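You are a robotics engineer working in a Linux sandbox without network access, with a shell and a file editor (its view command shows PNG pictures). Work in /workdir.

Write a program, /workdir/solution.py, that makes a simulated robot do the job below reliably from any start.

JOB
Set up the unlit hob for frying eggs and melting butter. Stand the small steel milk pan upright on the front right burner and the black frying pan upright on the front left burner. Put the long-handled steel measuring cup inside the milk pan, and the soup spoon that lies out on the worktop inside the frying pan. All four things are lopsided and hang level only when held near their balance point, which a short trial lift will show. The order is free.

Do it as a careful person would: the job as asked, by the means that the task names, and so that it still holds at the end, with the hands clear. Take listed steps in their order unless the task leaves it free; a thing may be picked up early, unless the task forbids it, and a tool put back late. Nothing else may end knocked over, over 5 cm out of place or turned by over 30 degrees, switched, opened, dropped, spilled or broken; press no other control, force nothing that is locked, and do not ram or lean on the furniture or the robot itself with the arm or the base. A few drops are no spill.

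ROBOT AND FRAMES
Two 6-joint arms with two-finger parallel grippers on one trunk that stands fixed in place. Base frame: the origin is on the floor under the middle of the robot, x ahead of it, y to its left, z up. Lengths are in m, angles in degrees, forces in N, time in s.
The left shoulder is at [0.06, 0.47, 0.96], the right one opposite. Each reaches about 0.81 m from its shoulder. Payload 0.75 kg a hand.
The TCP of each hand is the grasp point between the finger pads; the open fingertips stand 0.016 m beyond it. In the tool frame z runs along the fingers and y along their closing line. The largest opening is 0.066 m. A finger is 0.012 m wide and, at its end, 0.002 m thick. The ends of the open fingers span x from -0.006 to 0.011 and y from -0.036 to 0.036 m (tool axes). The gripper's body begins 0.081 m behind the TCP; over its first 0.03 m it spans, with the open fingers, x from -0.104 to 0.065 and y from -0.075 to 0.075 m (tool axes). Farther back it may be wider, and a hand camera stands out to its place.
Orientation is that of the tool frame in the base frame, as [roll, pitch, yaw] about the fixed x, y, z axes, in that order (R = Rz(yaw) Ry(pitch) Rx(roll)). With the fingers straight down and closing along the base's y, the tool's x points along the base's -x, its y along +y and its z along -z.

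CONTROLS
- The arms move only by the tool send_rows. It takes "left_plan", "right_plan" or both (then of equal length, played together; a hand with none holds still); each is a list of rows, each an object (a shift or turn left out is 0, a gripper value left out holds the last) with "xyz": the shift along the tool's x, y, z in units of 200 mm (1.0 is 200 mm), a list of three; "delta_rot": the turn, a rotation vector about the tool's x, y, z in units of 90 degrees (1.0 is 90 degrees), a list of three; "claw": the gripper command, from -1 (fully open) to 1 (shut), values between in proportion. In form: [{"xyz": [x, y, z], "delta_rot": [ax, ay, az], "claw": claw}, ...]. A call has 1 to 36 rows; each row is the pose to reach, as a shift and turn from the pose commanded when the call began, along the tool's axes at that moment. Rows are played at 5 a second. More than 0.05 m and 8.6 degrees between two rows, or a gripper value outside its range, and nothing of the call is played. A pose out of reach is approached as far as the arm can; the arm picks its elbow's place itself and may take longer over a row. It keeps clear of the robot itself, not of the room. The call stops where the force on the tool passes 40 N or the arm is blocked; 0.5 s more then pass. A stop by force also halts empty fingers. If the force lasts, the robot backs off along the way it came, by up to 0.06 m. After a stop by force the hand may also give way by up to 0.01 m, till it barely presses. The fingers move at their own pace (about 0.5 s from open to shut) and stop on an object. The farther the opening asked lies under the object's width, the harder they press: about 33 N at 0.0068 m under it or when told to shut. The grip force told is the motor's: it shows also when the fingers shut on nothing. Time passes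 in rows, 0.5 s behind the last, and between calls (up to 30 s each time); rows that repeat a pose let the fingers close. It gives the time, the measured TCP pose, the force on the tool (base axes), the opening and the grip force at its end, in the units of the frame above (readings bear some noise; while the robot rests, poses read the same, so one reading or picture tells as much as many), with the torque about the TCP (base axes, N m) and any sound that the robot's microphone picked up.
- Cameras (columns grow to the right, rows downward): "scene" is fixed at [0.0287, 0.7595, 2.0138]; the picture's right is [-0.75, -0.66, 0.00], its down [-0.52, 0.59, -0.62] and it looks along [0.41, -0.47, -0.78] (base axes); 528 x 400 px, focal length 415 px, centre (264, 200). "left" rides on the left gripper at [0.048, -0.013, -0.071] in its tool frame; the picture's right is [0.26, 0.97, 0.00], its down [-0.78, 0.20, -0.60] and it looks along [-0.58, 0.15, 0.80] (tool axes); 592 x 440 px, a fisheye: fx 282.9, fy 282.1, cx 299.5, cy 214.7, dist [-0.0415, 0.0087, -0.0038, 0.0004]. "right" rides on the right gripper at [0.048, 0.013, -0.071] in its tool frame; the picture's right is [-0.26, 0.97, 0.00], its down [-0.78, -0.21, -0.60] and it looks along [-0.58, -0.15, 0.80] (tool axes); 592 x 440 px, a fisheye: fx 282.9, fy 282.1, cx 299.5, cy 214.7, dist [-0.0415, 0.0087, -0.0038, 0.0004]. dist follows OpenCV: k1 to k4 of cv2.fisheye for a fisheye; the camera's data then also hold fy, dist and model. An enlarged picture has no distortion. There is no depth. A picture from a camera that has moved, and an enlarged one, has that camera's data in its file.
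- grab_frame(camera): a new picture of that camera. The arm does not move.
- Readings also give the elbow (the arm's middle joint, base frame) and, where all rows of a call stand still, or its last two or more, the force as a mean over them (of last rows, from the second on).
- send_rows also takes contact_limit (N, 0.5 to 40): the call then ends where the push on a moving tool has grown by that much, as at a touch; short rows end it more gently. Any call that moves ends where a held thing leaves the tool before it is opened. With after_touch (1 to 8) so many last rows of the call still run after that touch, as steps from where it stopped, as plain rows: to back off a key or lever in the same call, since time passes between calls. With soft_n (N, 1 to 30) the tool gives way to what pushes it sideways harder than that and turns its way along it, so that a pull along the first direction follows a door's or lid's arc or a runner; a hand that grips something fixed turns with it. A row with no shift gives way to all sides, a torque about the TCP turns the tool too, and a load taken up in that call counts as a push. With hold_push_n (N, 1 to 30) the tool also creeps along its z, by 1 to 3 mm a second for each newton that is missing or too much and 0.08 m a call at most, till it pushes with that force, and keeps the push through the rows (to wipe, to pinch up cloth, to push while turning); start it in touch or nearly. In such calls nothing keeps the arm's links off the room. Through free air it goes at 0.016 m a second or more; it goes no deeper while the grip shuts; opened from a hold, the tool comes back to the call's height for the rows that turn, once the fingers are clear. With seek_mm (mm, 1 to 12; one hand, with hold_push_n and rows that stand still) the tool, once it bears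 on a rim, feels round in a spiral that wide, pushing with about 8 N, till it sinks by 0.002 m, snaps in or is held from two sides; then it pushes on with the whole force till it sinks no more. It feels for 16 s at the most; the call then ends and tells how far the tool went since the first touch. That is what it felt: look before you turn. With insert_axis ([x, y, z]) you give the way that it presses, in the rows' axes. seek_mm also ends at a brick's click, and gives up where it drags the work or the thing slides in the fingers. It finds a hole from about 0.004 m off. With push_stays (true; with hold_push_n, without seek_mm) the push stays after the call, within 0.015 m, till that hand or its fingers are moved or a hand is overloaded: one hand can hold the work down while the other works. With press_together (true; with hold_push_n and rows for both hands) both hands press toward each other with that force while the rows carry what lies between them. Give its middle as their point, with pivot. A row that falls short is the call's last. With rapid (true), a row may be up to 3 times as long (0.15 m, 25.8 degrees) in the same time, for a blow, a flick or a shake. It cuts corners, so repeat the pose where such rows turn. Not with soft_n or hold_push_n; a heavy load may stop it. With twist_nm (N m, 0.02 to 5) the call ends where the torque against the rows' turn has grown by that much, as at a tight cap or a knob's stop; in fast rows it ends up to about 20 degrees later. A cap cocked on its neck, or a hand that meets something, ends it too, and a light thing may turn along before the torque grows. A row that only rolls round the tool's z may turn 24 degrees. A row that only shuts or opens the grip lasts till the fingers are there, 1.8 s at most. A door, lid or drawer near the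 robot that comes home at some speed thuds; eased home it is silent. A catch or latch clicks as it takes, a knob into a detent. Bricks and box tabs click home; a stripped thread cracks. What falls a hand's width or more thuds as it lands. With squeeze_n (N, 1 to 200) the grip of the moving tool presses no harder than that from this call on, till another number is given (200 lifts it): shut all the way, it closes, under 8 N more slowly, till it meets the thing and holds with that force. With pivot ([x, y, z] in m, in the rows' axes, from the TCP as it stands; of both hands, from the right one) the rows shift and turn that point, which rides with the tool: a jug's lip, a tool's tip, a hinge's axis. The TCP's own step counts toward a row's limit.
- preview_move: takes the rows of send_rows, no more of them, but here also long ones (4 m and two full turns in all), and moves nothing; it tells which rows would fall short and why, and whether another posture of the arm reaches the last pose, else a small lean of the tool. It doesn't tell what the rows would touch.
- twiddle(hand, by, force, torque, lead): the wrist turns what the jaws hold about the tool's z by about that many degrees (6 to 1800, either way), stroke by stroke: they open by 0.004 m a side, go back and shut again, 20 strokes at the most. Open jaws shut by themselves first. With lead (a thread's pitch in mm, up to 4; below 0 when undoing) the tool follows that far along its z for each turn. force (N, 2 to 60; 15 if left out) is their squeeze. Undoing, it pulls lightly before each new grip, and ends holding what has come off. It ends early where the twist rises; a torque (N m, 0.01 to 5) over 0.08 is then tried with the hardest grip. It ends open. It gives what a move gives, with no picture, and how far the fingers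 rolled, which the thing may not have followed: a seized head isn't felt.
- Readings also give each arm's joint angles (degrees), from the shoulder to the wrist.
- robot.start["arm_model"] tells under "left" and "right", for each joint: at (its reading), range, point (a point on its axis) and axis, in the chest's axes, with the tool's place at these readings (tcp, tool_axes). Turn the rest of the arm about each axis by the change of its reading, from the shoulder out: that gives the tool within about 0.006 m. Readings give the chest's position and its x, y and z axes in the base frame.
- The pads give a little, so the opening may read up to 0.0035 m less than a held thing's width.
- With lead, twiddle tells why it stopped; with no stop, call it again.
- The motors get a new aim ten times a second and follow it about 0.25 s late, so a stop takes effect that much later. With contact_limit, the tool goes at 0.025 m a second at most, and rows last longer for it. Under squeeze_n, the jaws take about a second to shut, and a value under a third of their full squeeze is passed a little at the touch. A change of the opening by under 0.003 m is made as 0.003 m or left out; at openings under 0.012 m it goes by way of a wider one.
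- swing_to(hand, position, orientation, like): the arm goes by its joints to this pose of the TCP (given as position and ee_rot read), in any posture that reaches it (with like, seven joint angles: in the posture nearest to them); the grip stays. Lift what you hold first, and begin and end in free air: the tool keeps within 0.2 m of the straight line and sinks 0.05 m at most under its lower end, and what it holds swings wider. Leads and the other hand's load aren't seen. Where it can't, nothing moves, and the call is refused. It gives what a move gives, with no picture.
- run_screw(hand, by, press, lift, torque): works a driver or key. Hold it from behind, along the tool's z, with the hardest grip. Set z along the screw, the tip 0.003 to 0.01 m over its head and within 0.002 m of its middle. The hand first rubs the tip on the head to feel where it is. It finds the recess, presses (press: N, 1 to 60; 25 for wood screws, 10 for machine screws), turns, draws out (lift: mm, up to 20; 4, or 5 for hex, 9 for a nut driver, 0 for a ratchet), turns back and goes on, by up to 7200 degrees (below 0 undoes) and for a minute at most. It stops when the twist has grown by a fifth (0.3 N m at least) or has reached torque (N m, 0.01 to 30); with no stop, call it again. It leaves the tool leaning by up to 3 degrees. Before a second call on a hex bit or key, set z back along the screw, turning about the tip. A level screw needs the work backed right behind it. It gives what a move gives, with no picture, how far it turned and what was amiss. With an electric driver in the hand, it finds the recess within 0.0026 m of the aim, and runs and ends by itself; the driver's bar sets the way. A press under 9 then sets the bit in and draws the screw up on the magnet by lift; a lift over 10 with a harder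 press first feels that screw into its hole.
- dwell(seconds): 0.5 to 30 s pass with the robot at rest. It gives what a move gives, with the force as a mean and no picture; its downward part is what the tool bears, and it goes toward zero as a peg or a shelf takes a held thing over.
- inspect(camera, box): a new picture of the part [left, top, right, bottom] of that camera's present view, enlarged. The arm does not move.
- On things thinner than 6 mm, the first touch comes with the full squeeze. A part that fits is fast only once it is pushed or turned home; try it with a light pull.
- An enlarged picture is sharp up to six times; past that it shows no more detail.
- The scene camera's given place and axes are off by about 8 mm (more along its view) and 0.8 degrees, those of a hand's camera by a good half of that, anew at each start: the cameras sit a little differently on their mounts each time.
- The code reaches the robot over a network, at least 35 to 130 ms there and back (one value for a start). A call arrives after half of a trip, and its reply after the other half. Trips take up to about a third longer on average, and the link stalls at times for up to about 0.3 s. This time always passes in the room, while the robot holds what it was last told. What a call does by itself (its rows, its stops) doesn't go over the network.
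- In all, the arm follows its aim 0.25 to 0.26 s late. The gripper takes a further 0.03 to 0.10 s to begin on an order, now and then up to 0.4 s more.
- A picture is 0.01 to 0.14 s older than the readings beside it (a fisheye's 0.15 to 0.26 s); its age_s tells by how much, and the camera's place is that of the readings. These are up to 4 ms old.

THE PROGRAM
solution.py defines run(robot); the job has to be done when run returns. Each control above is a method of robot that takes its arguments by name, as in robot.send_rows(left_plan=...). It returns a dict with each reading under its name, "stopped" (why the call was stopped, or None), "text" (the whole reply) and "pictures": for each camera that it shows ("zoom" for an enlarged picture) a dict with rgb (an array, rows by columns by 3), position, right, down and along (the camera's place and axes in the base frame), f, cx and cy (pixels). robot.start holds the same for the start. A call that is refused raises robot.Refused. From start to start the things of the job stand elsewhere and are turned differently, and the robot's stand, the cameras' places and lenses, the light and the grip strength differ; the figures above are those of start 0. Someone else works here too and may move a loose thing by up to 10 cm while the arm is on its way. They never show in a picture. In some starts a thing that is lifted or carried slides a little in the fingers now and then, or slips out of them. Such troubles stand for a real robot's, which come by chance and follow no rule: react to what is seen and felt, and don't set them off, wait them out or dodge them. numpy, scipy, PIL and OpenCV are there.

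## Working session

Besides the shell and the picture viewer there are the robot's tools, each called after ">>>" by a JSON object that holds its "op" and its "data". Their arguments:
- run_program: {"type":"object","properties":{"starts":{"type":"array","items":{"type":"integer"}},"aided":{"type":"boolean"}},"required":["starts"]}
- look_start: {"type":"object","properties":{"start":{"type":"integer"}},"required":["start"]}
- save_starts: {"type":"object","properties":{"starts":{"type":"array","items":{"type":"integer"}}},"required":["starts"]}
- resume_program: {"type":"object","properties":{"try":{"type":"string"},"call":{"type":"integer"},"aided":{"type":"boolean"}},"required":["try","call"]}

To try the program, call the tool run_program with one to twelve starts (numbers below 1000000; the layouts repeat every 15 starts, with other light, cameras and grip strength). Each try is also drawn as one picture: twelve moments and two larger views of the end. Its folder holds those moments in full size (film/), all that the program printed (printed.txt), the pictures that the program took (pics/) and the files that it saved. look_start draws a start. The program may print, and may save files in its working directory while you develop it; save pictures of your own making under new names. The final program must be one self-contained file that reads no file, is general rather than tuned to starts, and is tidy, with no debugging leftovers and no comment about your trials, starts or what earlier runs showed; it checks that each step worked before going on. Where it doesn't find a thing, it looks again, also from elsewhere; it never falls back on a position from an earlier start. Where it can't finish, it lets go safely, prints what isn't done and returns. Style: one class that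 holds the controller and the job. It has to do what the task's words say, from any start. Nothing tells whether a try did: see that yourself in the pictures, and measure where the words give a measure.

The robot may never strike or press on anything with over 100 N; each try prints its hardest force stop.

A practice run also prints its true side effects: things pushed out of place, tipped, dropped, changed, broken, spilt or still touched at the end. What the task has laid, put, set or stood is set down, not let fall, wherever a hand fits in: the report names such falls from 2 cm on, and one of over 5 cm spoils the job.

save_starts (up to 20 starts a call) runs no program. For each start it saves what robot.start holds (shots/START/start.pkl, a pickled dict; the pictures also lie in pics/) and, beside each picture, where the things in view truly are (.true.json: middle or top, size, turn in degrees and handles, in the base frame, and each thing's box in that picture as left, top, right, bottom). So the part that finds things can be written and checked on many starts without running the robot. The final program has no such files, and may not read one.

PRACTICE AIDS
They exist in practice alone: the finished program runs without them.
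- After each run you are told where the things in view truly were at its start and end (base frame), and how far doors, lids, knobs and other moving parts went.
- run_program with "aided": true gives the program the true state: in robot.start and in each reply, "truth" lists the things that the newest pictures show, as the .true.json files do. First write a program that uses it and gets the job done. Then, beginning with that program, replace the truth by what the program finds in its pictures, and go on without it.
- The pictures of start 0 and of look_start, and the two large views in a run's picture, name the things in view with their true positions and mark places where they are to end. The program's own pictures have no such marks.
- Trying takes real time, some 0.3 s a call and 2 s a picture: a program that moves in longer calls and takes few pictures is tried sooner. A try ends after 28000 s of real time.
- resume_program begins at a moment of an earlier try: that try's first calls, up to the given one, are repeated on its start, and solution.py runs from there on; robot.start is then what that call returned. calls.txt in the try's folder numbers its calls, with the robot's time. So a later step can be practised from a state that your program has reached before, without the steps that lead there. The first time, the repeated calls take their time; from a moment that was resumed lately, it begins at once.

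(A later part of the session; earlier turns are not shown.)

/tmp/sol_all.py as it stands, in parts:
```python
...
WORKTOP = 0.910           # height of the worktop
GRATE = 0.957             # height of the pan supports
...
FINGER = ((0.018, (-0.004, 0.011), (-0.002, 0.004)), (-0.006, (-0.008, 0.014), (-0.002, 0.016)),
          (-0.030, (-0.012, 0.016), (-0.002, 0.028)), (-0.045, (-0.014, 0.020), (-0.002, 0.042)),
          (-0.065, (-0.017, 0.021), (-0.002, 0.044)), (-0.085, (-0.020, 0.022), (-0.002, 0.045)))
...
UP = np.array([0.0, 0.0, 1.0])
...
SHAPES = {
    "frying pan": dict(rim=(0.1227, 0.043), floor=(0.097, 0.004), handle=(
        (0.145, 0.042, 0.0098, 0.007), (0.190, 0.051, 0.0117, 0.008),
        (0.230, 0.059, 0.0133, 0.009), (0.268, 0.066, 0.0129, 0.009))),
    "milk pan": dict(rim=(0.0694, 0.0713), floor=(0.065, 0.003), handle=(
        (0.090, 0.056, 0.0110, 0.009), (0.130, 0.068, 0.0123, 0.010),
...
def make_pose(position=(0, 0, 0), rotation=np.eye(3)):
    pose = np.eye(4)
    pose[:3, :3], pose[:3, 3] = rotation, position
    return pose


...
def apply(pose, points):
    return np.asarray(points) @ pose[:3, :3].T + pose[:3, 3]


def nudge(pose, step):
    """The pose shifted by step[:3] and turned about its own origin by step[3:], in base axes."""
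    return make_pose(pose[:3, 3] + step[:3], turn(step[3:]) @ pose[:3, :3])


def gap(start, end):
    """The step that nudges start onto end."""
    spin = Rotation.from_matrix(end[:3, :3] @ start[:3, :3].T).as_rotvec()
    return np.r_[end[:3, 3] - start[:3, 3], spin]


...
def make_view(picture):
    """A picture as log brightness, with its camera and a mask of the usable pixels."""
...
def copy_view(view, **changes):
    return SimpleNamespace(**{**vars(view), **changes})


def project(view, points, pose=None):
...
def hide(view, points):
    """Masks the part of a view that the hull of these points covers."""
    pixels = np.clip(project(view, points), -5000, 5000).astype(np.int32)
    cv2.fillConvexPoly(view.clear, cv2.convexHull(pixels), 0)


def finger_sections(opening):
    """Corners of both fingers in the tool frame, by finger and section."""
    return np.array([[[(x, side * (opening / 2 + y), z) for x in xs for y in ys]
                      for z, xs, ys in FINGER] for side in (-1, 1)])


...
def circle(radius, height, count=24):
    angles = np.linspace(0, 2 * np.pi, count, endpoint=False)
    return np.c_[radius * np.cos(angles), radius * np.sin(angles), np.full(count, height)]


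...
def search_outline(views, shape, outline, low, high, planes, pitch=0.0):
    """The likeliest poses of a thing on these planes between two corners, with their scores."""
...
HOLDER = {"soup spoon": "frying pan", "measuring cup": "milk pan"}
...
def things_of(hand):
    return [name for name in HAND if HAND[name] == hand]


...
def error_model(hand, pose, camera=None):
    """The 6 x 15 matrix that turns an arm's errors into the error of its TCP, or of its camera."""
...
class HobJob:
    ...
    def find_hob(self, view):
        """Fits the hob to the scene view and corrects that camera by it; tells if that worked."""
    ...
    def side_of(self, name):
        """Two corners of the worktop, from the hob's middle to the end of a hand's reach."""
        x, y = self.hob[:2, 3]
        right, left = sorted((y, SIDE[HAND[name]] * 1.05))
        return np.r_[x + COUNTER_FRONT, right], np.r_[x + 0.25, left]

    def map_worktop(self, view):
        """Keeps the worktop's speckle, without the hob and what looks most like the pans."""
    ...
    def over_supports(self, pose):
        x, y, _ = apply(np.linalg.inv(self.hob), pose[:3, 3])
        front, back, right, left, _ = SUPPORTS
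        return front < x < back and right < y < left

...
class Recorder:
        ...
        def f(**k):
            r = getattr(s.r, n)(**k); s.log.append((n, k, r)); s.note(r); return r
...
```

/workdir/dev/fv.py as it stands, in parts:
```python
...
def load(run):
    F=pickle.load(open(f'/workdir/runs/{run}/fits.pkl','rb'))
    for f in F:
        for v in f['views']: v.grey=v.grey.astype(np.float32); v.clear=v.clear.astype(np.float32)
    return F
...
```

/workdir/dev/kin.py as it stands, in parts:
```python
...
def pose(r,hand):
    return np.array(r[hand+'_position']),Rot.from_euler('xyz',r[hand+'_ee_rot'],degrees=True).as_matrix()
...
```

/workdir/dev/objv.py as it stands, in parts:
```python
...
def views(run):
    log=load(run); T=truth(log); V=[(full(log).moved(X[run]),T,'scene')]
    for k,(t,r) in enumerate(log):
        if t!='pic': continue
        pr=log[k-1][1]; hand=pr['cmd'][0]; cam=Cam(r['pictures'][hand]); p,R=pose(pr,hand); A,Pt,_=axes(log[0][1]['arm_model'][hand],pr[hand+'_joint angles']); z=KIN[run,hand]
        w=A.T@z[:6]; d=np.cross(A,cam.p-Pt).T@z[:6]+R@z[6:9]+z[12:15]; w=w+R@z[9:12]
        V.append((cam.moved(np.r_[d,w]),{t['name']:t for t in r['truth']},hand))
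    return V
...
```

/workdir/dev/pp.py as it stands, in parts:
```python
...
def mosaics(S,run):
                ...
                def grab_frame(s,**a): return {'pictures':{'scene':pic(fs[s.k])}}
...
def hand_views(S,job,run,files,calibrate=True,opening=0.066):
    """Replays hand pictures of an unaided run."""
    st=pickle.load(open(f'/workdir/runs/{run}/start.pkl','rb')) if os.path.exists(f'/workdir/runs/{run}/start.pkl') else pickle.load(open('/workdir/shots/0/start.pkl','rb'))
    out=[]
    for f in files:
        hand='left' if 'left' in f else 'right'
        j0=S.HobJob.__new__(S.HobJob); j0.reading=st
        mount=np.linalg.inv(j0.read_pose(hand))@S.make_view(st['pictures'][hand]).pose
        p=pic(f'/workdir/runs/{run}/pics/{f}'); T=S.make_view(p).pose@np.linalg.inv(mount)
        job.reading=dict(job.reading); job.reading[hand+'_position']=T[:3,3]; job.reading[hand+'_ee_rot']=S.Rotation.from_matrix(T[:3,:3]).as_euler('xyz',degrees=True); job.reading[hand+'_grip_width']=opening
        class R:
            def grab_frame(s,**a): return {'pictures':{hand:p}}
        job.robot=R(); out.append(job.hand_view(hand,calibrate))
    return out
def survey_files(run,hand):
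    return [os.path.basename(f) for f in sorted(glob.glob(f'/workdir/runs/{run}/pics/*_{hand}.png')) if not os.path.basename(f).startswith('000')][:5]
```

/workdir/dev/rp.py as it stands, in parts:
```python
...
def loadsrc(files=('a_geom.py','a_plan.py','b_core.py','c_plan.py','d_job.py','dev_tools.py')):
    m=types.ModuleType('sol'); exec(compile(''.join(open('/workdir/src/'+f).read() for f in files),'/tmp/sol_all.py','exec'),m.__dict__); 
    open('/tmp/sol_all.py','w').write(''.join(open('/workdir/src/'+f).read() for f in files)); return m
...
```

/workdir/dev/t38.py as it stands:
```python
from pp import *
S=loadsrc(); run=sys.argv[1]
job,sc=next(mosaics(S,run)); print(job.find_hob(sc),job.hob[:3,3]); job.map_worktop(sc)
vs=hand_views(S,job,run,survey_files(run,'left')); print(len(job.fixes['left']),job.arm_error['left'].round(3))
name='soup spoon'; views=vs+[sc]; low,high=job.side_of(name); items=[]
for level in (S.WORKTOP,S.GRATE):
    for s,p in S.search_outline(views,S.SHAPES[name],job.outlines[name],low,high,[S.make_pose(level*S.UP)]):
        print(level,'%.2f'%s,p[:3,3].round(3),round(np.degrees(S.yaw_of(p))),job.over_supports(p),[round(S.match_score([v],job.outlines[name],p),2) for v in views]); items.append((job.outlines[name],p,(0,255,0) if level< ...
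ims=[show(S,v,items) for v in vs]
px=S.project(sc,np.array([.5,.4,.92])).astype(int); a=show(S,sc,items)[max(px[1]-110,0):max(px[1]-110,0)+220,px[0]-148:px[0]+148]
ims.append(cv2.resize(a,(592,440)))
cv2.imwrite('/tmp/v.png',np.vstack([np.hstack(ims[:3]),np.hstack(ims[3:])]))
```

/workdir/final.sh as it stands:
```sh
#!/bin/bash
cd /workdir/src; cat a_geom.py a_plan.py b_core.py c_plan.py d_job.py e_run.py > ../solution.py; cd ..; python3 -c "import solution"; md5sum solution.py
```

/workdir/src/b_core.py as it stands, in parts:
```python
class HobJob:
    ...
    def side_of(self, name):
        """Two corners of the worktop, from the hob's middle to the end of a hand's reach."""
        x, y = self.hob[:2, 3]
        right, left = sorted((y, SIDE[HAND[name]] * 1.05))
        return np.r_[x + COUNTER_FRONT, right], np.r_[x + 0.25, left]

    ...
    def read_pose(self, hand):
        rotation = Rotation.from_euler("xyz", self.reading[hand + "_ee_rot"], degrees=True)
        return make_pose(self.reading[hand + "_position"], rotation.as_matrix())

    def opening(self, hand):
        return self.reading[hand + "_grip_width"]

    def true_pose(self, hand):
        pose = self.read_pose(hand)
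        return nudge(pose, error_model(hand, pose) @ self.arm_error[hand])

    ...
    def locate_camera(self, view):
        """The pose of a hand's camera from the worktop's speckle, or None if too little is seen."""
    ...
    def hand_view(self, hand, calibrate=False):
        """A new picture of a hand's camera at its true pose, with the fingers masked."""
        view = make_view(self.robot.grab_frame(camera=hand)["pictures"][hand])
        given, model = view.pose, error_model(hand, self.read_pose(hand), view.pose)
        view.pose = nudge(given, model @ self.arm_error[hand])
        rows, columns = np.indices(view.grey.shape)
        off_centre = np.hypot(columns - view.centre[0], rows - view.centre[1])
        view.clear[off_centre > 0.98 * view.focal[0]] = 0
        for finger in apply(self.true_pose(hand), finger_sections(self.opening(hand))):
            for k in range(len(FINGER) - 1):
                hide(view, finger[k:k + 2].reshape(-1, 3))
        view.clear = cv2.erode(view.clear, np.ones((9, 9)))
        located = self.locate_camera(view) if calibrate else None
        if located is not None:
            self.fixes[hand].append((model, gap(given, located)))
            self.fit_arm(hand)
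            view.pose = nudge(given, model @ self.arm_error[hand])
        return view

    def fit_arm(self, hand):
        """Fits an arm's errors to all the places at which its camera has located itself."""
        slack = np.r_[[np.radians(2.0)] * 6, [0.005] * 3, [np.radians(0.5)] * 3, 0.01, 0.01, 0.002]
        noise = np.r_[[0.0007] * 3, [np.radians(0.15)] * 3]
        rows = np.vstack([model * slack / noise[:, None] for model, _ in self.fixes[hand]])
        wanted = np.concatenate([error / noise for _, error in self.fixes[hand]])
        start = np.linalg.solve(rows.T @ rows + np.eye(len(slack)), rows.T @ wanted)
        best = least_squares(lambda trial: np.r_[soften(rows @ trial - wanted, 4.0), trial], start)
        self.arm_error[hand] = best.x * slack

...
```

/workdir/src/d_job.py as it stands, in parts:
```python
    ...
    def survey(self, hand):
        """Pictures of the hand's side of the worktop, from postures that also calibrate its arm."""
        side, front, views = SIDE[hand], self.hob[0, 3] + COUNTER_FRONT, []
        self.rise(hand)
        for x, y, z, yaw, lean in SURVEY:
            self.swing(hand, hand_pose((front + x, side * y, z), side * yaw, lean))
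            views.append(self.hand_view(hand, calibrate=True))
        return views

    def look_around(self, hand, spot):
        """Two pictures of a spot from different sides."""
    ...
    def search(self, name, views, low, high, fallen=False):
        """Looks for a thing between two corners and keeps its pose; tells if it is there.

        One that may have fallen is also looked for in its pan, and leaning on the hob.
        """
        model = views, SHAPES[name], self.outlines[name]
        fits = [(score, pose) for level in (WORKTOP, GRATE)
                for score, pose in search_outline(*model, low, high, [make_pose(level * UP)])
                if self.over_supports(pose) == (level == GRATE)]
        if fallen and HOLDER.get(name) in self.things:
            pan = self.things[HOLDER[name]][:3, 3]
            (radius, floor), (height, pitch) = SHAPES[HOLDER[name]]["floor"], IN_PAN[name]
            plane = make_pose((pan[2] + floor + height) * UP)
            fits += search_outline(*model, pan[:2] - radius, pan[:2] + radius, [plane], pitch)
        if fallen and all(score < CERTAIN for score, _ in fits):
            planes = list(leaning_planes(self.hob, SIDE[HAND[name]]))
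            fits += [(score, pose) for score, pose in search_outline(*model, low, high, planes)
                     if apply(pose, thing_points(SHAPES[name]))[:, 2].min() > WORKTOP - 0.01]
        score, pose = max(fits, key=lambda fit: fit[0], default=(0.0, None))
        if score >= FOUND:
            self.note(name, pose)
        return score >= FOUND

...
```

View /tmp/v.png

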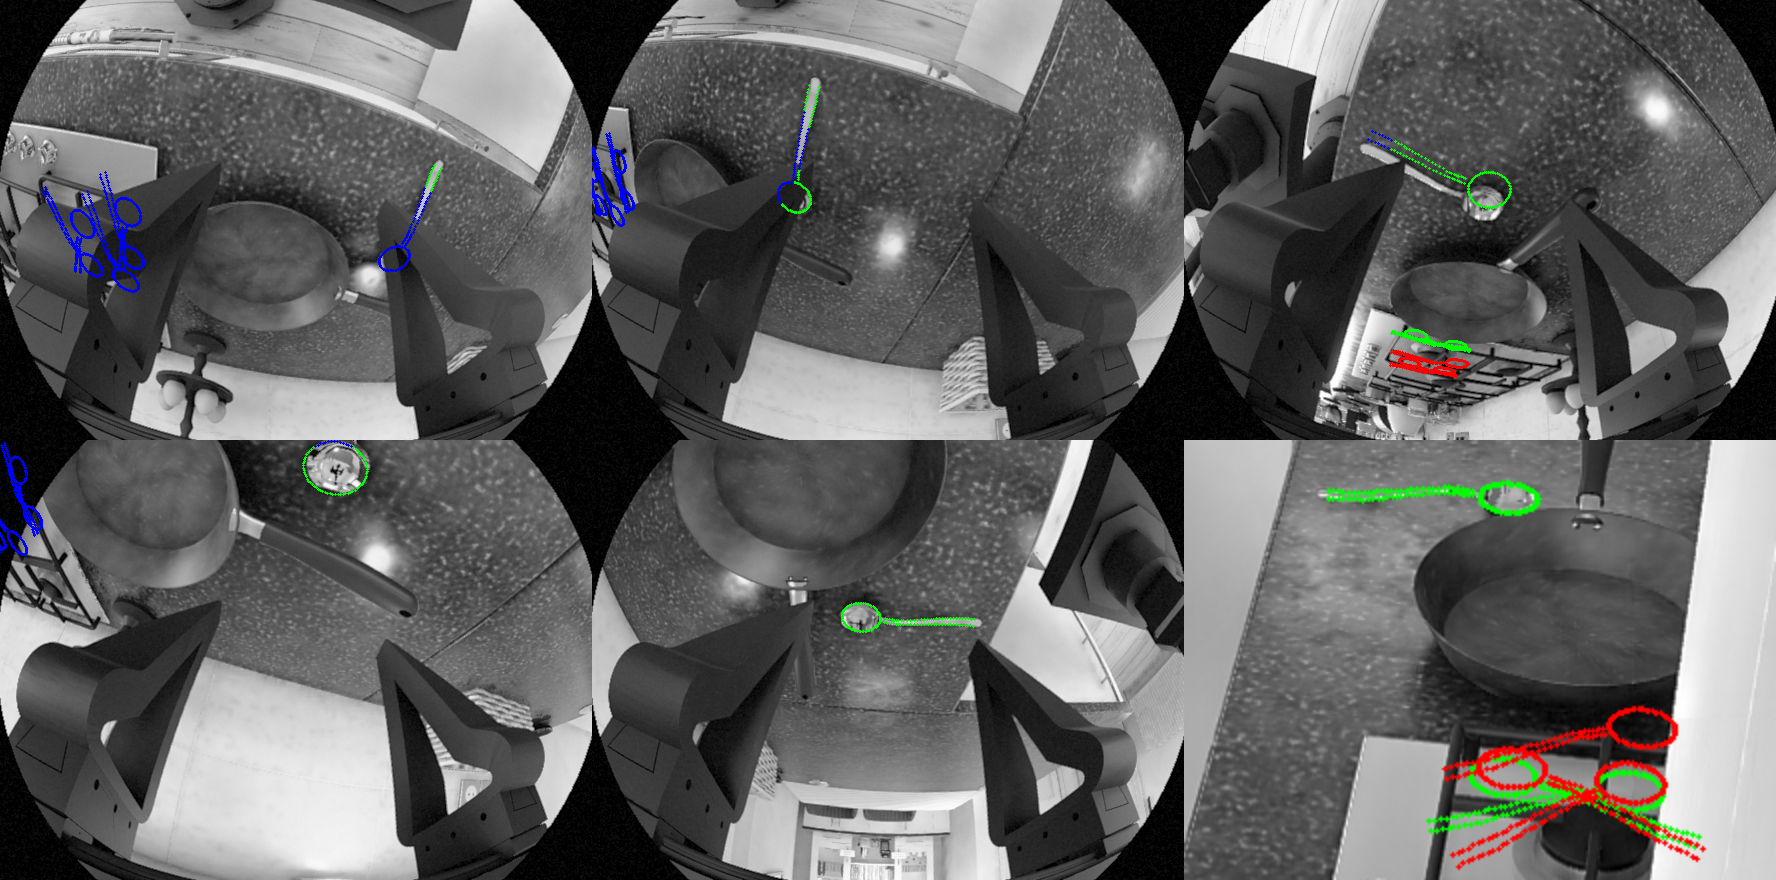

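```bash
cd /workdir && python3 - <<'EOF'
p='src/b_core.py'; s=open(p).read()
old=s[s.index("        view = make_view(self.robot.grab_frame(camera=hand)"):s.index("    def fit_arm")]
new='''        view = make_view(self.robot.grab_frame(camera=hand)["pictures"][hand])
        view.given, view.model = view.pose, error_model(hand, self.read_pose(hand), view.pose)
        view = self.corrected(hand, view)
        rows, columns = np.indices(view.grey.shape)
        off_centre = np.hypot(columns - view.centre[0], rows - view.centre[1])
        view.clear[off_centre > 0.98 * view.focal[0]] = 0
        for finger in apply(self.true_pose(hand), finger_sections(self.opening(hand))):
            for k in range(len(FINGER) - 1):
                hide(view, finger[k:k + 2].reshape(-1, 3))
        view.clear = cv2.erode(view.clear, np.ones((9, 9)))
        located = self.locate_camera(view) if calibrate else None
        if located is not None:
            self.fixes[hand].append((view.model, gap(view.given, located)))
            self.fit_arm(hand)
        return self.corrected(hand, view)

    def corrected(self, hand, view):
        """A view of a hand's camera, posed by all that is known of the arm's errors by now."""
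        return copy_view(view, pose=nudge(view.given, view.model @ self.arm_error[hand]))

'''
s=s.replace(old,new); open(p,'w').write(s)
p='src/d_job.py'; s=open(p).read()
s=s.replace('''            views.append(self.hand_view(hand, calibrate=True))
        return views

    def look_around''','''            views.append(self.hand_view(hand, calibrate=True))
        return [self.corrected(hand, view) for view in views]

    def look_around''')
s=s.replace('''        One that may have fallen is also looked for in its pan, and leaning on the hob.
        """
        model = views, SHAPES[name], self.outlines[name]
        fits = [(score, pose) for level in (WORKTOP, GRATE)
''','''        One that may have fallen is also looked for on the hob, in its pan and leaning on the hob.
        """
        model = views, SHAPES[name], self.outlines[name]
        levels = (WORKTOP, GRATE) if fallen or name not in HOLDER else (WORKTOP,)
        fits = [(score, pose) for level in levels
''')
open(p,'w').write(s)
EOF
cd dev; sed -i 's/out.append(job.hand_view(hand,calibrate))/out.append(job.hand_view(hand,calibrate)); last=hand/; s/^    return out$/    return [job.corrected(last,v) for v in out]/' pp.py; python3 t38.py 028_start1081
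```

```text
True [ 0.59707676 -0.06490587  0.91      ]
4 [ 0.01   0.034 -0.033 -0.034  0.032 -0.021  0.01  -0.001 -0.013  0.001
  0.003 -0.001  0.015  0.036  0.003]
0.91 0.51 [0.502 0.64  0.91 ] 180 False [0.0, 0.21, 0.37, 0.0, 0.66, 0.39]
0.91 0.42 [0.619 0.262 0.91 ] 166 True [0.0, 0.0, 0.4, 0.0, 0.0, 0.38]
0.91 0.40 [ 0.657 -0.013  0.91 ] -178 True [0.0, 0.0, 0.53, 0.0, 0.0, 0.18]
0.957 0.44 [0.617 0.022 0.957] 170 True [0.0, 0.0, 0.46, 0.0, 0.0, 0.32]
0.957 0.39 [0.544 0.21  0.957] -34 True [0.0, 0.0, 0.51, 0.0, 0.0, 0.22]
0.957 0.39 [0.615 0.141 0.957] 175 True [0.0, 0.0, 0.43, 0.0, 0.0, 0.28]
```

View /tmp/v.png

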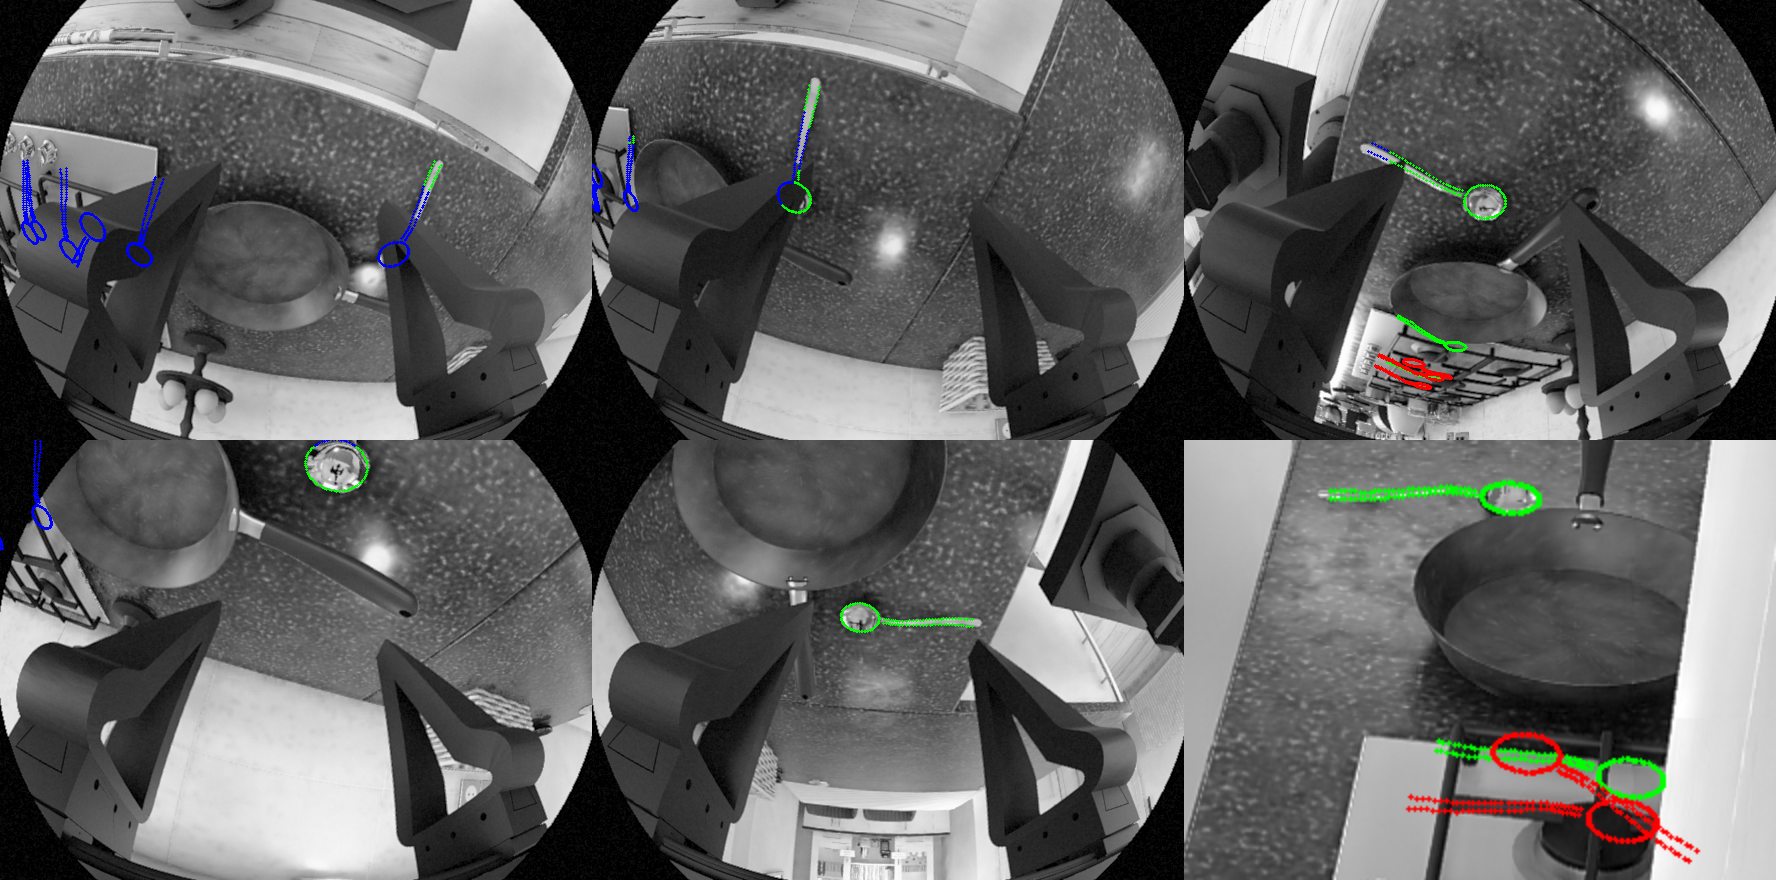

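```bash
cd /workdir/dev && cat > t39.py <<'EOF'
from pp import *
cv2.setNumThreads(1)
S=loadsrc()
runs=[os.path.basename(d) for d in sorted(glob.glob('/workdir/runs/028_*')+glob.glob('/workdir/runs/022_*')+glob.glob('/workdir/runs/014_*')) if not d.endswith('022_start54')][int(sys.argv[1])::2]
def graze(v,lim):
    v=S.copy_view(v,clear=v.clear.copy()); h=v.pose[2,3]-S.WORKTOP
    ring=S.circle(h/np.tan(np.radians(lim)),S.WORKTOP,90)+np.r_[v.pose[:2,3],0]
    m=np.zeros_like(v.clear); cv2.fillPoly(m,[np.clip(S.project(v,ring),-5000,5000).astype(np.int32)],1); v.clear*=m; return v
for run in runs:
    job,sc=next(mosaics(S,run)); job.find_hob(sc); job.map_worktop(sc); line=run
    for hand in S.SIDE:
        fs=survey_files(run,hand); vs=hand_views(S,job,run,fs); line+=' |%d'%len(job.fixes[hand])
        for name in S.things_of(hand):
            line+=' '+name[:2]
            for views in (vs+[sc],[graze(v,22) for v in vs]+[sc]):
                F=[(s,p) for s,p in S.search_outline(views,S.SHAPES[name],job.outlines[name],*job.side_of(name),[S.make_pose(S.WORKTOP*S.UP)])]
                F.sort(key=lambda f:-f[0]); ok=[f for f in F if not job.over_supports(f[1])]
                if not ok: line+=' none'; continue
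                rest=[f[0] for f in F if np.linalg.norm(f[1][:2,3]-ok[0][1][:2,3])>.02]
                line+=' %.2f/%.2f'%(ok[0][0],max(rest+[0]))
    print(line,flush=True)
EOF
(OMP_NUM_THREADS=1 python3 t39.py 0 > /tmp/a0 & OMP_NUM_THREADS=1 python3 t39.py 1 >/tmp/a1; wait); sort /tmp/a0 /tmp/a1
```

```text
014_start45 |5 fr 0.68/0.47 0.68/0.46 so 0.68/0.46 0.68/0.45 |5 mi 0.70/0.41 0.70/0.51 me 0.70/0.49 0.70/0.47
014_start46 |5 fr 0.58/0.41 0.58/0.33 so 0.69/0.44 0.69/0.49 |5 mi 0.61/0.43 0.61/0.40 me 0.66/0.39 0.66/0.40
014_start47 |5 fr 0.66/0.47 0.66/0.41 so 0.79/0.41 0.79/0.37 |5 mi 0.70/0.40 0.70/0.45 me 0.69/0.41 0.69/0.41
014_start48 |5 fr 0.64/0.42 0.64/0.42 so 0.69/0.42 0.69/0.38 |5 mi 0.71/0.38 0.71/0.53 me 0.75/0.41 0.75/0.45
014_start49 |5 fr 0.61/0.44 0.61/0.44 so 0.62/0.46 0.62/0.38 |5 mi 0.55/0.48 0.55/0.47 me 0.63/0.43 0.63/0.54
014_start50 |5 fr 0.64/0.46 0.64/0.39 so 0.71/0.36 0.71/0.36 |5 mi 0.64/0.47 0.64/0.49 me 0.68/0.36 0.68/0.42
014_start51 |5 fr 0.62/0.43 0.62/0.46 so 0.53/0.48 0.53/0.51 |5 mi 0.68/0.47 0.68/0.60 me 0.72/0.49 0.72/0.43
014_start52 |5 fr 0.54/0.37 0.54/0.46 so 0.58/0.46 0.58/0.41 |5 mi 0.61/0.47 0.61/0.47 me 0.58/0.47 0.58/0.50
022_start53 |5 fr 0.63/0.38 0.63/0.40 so 0.69/0.34 0.69/0.47 |5 mi 0.70/0.46 0.70/0.49 me 0.70/0.38 0.70/0.39
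022_start55 |5 fr 0.57/0.39 0.57/0.43 so 0.51/0.44 0.51/0.46 |5 mi 0.65/0.38 0.66/0.53 me 0.73/0.40 0.73/0.45
022_start56 |5 fr 0.65/0.44 0.65/0.37 so 0.72/0.32 0.72/0.42 |5 mi 0.65/0.45 0.65/0.48 me 0.71/0.38 0.71/0.40
022_start57 |5 fr 0.61/0.53 0.61/0.46 so 0.62/0.44 0.62/0.44 |5 mi 0.71/0.45 0.71/0.52 me 0.75/0.42 0.75/0.54
022_start58 |5 fr 0.58/0.42 0.58/0.33 so 0.67/0.46 0.67/0.50 |5 mi 0.51/0.42 0.51/0.33 me 0.65/0.43 0.65/0.39
022_start59 |5 fr 0.57/0.45 0.57/0.37 so 0.62/0.42 0.62/0.46 |5 mi 0.50/0.44 0.54/0.49 me 0.62/0.37 0.62/0.44
022_start60 |5 fr 0.68/0.42 0.68/0.38 so 0.64/0.40 0.64/0.36 |5 mi 0.67/0.48 0.67/0.58 me 0.65/0.41 0.65/0.38
028_start1014 |5 fr 0.64/0.31 0.64/0.35 so 0.68/0.48 0.68/0.48 |5 mi 0.65/0.32 0.65/0.28 me 0.60/0.39 0.61/0.39
028_start1019 |5 fr 0.63/0.42 0.63/0.33 so 0.70/0.36 0.70/0.33 |5 mi 0.52/0.40 0.52/0.44 me 0.68/0.42 0.68/0.41
028_start1029 |5 fr 0.63/0.30 0.63/0.26 so 0.60/0.39 0.60/0.34 |5 mi 0.57/0.33 0.57/0.27 me 0.42/0.38 0.42/0.40
028_start1048 |5 fr 0.64/0.38 0.64/0.35 so 0.73/0.47 0.73/0.36 |5 mi 0.61/0.39 0.61/0.29 me 0.71/0.40 0.71/0.36
028_start1081 |4 fr 0.51/0.34 0.51/0.25 so 0.51/0.42 0.51/0.30 |5 mi 0.61/0.35 0.61/0.31 me 0.71/0.33 0.71/0.33
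028_start54 |5 fr 0.55/0.43 0.55/0.43 so 0.54/0.43 0.54/0.53 |5 mi 0.52/0.40 0.53/0.42 me 0.53/0.48 0.53/0.47
```

```bash
cd /workdir/dev && cat > t40.py <<'EOF'
from pp import *
cv2.setNumThreads(1)
S=loadsrc()
runs=[os.path.basename(d) for d in sorted(glob.glob('/workdir/runs/028_*')+glob.glob('/workdir/runs/022_*')+glob.glob('/workdir/runs/01[34]_*')) if not d.endswith('022_start54')][int(sys.argv[1])::2]
for run in runs:
    job,sc=next(mosaics(S,run)); job.find_hob(sc); job.map_worktop(sc); line=run
    for hand in S.SIDE:
        fs=survey_files(run,hand); vs=hand_views(S,job,run,fs); line+=' |'
        for name in S.things_of(hand):
            line+=' '+name[:2]; views=vs+[sc]; G=[]
            for level in (S.WORKTOP,S.GRATE)[:1 if name in S.HOLDER else 2]:
                F=[(s,p) for s,p in S.search_outline(views,S.SHAPES[name],job.outlines[name],*job.side_of(name),[S.make_pose(level*S.UP)]) if job.over_supports(p)==(level==S.GRATE)]
                F.sort(key=lambda f:-f[0]); G.append(F)
            ok=G[0]; rest=[f for f in ok if np.linalg.norm(f[1][:2,3]-ok[0][1][:2,3])>.02]
            line+=' %.2f/%.2f'%(ok[0][0],max([f[0] for f in rest]+[0]))
            if rest and rest[0][0]>.4: line+=str((rest[0][1][:2,3]-job.hob[:2,3]).round(2))
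            if len(G)>1: line+='/g%.2f'%max([f[0] for f in G[1]]+[0])
    print(line,flush=True)
EOF
(OMP_NUM_THREADS=1 python3 t40.py 0 > /tmp/a0 & OMP_NUM_THREADS=1 python3 t40.py 1 >/tmp/a1; wait); sort /tmp/a0 /tmp/a1
```

```text
013_start36 | fr 0.62/0.00/g0.42 so 0.67/0.34 | mi 0.63/0.00/g0.32 me 0.68/0.00
013_start37 | fr 0.64/0.00/g0.42 so 0.67/0.00 | mi 0.66/0.00/g0.36 me 0.60/0.00
013_start38 | fr 0.64/0.00/g0.37 so 0.69/0.00 | mi 0.68/0.00/g0.51 me 0.74/0.00
013_start39 | fr 0.63/0.00/g0.33 so 0.71/0.00 | mi 0.62/0.00/g0.38 me 0.63/0.00
013_start40 | fr 0.63/0.00/g0.41 so 0.70/0.40 | mi 0.55/0.00/g0.37 me 0.73/0.00
013_start41 | fr 0.61/0.00/g0.36 so 0.69/0.00 | mi 0.64/0.00/g0.38 me 0.72/0.00
013_start42 | fr 0.56/0.00/g0.36 so 0.62/0.00 | mi 0.69/0.00/g0.32 me 0.68/0.00
013_start43 | fr 0.59/0.00/g0.43 so 0.66/0.00 | mi 0.59/0.00/g0.49 me 0.72/0.00
013_start44 | fr 0.63/0.00/g0.32 so 0.71/0.00 | mi 0.62/0.00/g0.42 me 0.70/0.00
014_start45 | fr 0.68/0.00/g0.36 so 0.68/0.00 | mi 0.70/0.00/g0.40 me 0.70/0.00
014_start46 | fr 0.58/0.00/g0.30 so 0.69/0.00 | mi 0.61/0.00/g0.41 me 0.66/0.00
014_start47 | fr 0.66/0.00/g0.36 so 0.79/0.00 | mi 0.70/0.00/g0.34 me 0.69/0.00
014_start48 | fr 0.64/0.00/g0.34 so 0.69/0.41[0.18 1.08] | mi 0.71/0.00/g0.55 me 0.75/0.00
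014_start49 | fr 0.61/0.00/g0.44 so 0.62/0.38 | mi 0.55/0.00/g0.34 me 0.63/0.00
014_start50 | fr 0.64/0.00/g0.45 so 0.71/0.33 | mi 0.64/0.00/g0.37 me 0.68/0.00
014_start51 | fr 0.62/0.00/g0.32 so 0.53/0.00 | mi 0.68/0.00/g0.33 me 0.72/0.00
014_start52 | fr 0.54/0.00/g0.31 so 0.58/0.00 | mi 0.61/0.00/g0.45 me 0.58/0.00
022_start53 | fr 0.63/0.00/g0.30 so 0.69/0.00 | mi 0.70/0.00/g0.38 me 0.70/0.00
022_start55 | fr 0.57/0.00/g0.33 so 0.51/0.00 | mi 0.65/0.21/g0.44 me 0.73/0.00
022_start56 | fr 0.65/0.00/g0.38 so 0.72/0.00 | mi 0.65/0.00/g0.36 me 0.71/0.00
022_start57 | fr 0.61/0.00/g0.37 so 0.62/0.00 | mi 0.71/0.00/g0.42 me 0.75/0.00
022_start58 | fr 0.58/0.00/g0.34 so 0.67/0.00 | mi 0.51/0.00/g0.36 me 0.65/0.00
022_start59 | fr 0.57/0.00/g0.35 so 0.62/0.00 | mi 0.50/0.00/g0.32 me 0.62/0.00
022_start60 | fr 0.68/0.00/g0.33 so 0.64/0.00 | mi 0.67/0.00/g0.28 me 0.65/0.00
028_start1014 | fr 0.64/0.00/g0.32 so 0.68/0.44[0.19 1.06] | mi 0.65/0.24/g0.36 me 0.60/0.00
028_start1019 | fr 0.63/0.00/g0.42 so 0.70/0.36 | mi 0.52/0.00/g0.36 me 0.68/0.00
028_start1029 | fr 0.63/0.00/g0.30 so 0.60/0.00 | mi 0.57/0.00/g0.34 me 0.42/0.00
028_start1048 | fr 0.64/0.38/g0.28 so 0.73/0.47[0.15 1.08] | mi 0.61/0.00/g0.35 me 0.71/0.00
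028_start1081 | fr 0.51/0.00/g0.24 so 0.51/0.00 | mi 0.61/0.00/g0.38 me 0.71/0.33
028_start54 | fr 0.55/0.00/g0.38 so 0.54/0.00 | mi 0.52/0.00/g0.42 me 0.53/0.00
```

```bash
cd /workdir && python3 - <<'EOF'
p='src/d_job.py'; s=open(p).read()
old=s[s.index("        One that may have fallen is also looked for on the hob"):s.index("        if fallen and HOLDER.get(name) in self.things:")]
new='''        One that may have fallen is also looked for in its pan, and leaning on the hob.
        """
        model = views, SHAPES[name], self.outlines[name]
        # Burners and bars look much like a bowl and its handle, so there it takes a better score.
        expected = fallen or (name in self.things and self.over_supports(self.things[name]))
        fits = [(score - handicap, pose)
                for level, handicap in ((WORKTOP, 0.0), (GRATE, 0.0 if expected else 0.15))
                for score, pose in search_outline(*model, low, high, [make_pose(level * UP)])
                if self.over_supports(pose) == (level == GRATE)]
'''
s=s.replace(old,new); open(p,'w').write(s)
EOF
python3 - <<'EOF'
import json,glob,numpy as np
for s in range(15):
    T={}
    for f in glob.glob(f'/workdir/shots/{s}/pics/*.true.json'):
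        j=json.load(open(f)); j=j if isinstance(j,list) else j.get('things',j)
        for t in j: T[t['name']]=t
    print(s,[(n[:2],T[n]['middle'][:2],T[n].get('turn')) for n in ('soup spoon','measuring cup') if n in T])
EOF
```

```text
Traceback (most recent call last):
  File "<stdin>", line 7, in <module>
KeyError: 'middle'
```

```bash
cd /workdir && python3 - <<'EOF'
import json,glob,numpy as np
for s in range(15):
    T={}
    for f in glob.glob(f'/workdir/shots/{s}/pics/*.true.json'):
        j=json.load(open(f)); j=j if isinstance(j,list) else j.get('things',j)
        for t in j: T[t['name']]=t
    if s==0: print(T['soup spoon'])
    print(s,[(n[:2],[v for k,v in T[n].items() if k in('center','centre','position','yaw','turn','turn_deg','yaw_deg')]) for n in ('soup spoon','measuring cup') if n in T])
EOF
```

```text
{'name': 'soup spoon', 'centre': [0.598, 0.754, 0.919], 'size': [0.177, 0.045, 0.018], 'yaw': -107.0, 'tilt': 0, 'foot_top_z': [0.91, 0.928], 'handles': [[0.605, 0.778, 0.919]]}
0 [('so', [[0.598, 0.754, 0.919], -107.0]), ('me', [[0.433, -0.644, 0.936], 177.0])]
1 [('so', [[0.42, 0.6, 0.919], 0.0]), ('me', [[0.399, -0.783, 0.936], 104.0])]
2 [('so', [[0.351, 0.702, 0.919], -72.0]), ('me', [[0.468, -0.691, 0.936], -145.0])]
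3 [('so', [[0.372, 0.644, 0.919], -90.0]), ('me', [[0.48, -0.723, 0.936], 48.0])]
4 [('so', [[0.309, 0.73, 0.919], 110.0]), ('me', [[0.346, -0.768, 0.936], -166.0])]
5 [('so', [[0.341, 0.67, 0.919], -90.0]), ('me', [[0.434, -0.747, 0.936], 12.0])]
6 [('so', [[0.339, 0.714, 0.919], 98.0]), ('me', [[0.375, -0.674, 0.936], -170.0])]
7 [('so', [[0.348, 0.62, 0.919], 85.0]), ('me', [[0.471, -0.762, 0.936], -47.0])]
8 [('so', [[0.37, 0.6, 0.919], 0.0]), ('me', [[0.367, -0.718, 0.936], -166.0])]
9 [('so', [[0.298, 0.609, 0.919], -79.0]), ('me', [[0.328, -0.816, 0.936], -110.0])]
10 [('so', [[0.356, 0.671, 0.919], 103.0]), ('me', [[0.488, -0.706, 0.936], 108.0])]
11 [('so', [[0.341, 0.562, 0.919], -77.0]), ('me', [[0.368, -0.732, 0.936], 156.0])]
12 [('so', [[0.378, 0.681, 0.919], -90.0]), ('me', [[0.49, -0.702, 0.936], -100.0])]
13 [('so', [[0.316, 0.601, 0.919], -74.0]), ('me', [[0.342, -0.72, 0.936], -1.0])]
14 [('so', [[0.37, 0.7, 0.919], 0.0]), ('me', [[0.41, -0.609, 0.936], 27.0])]
```

```bash
cd /workdir && sed -i 's/SIDE\[HAND\[name\]\] \* 1.05/SIDE[HAND[name]] * 0.95/' src/b_core.py && grep -n "0.95))" src/b_core.py && ./final.sh && awk 'length>100' solution.py | wc -l && rm -rf old/src_023 && cp -r src old/src_029 && python3 -m pyflakes solution.py
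```

```text
86:        right, left = sorted((y, SIDE[HAND[name]] * 0.95))
ba375f121224104d62abb25d4388d9eb  solution.py
0
python3.13: No module named pyflakes
```

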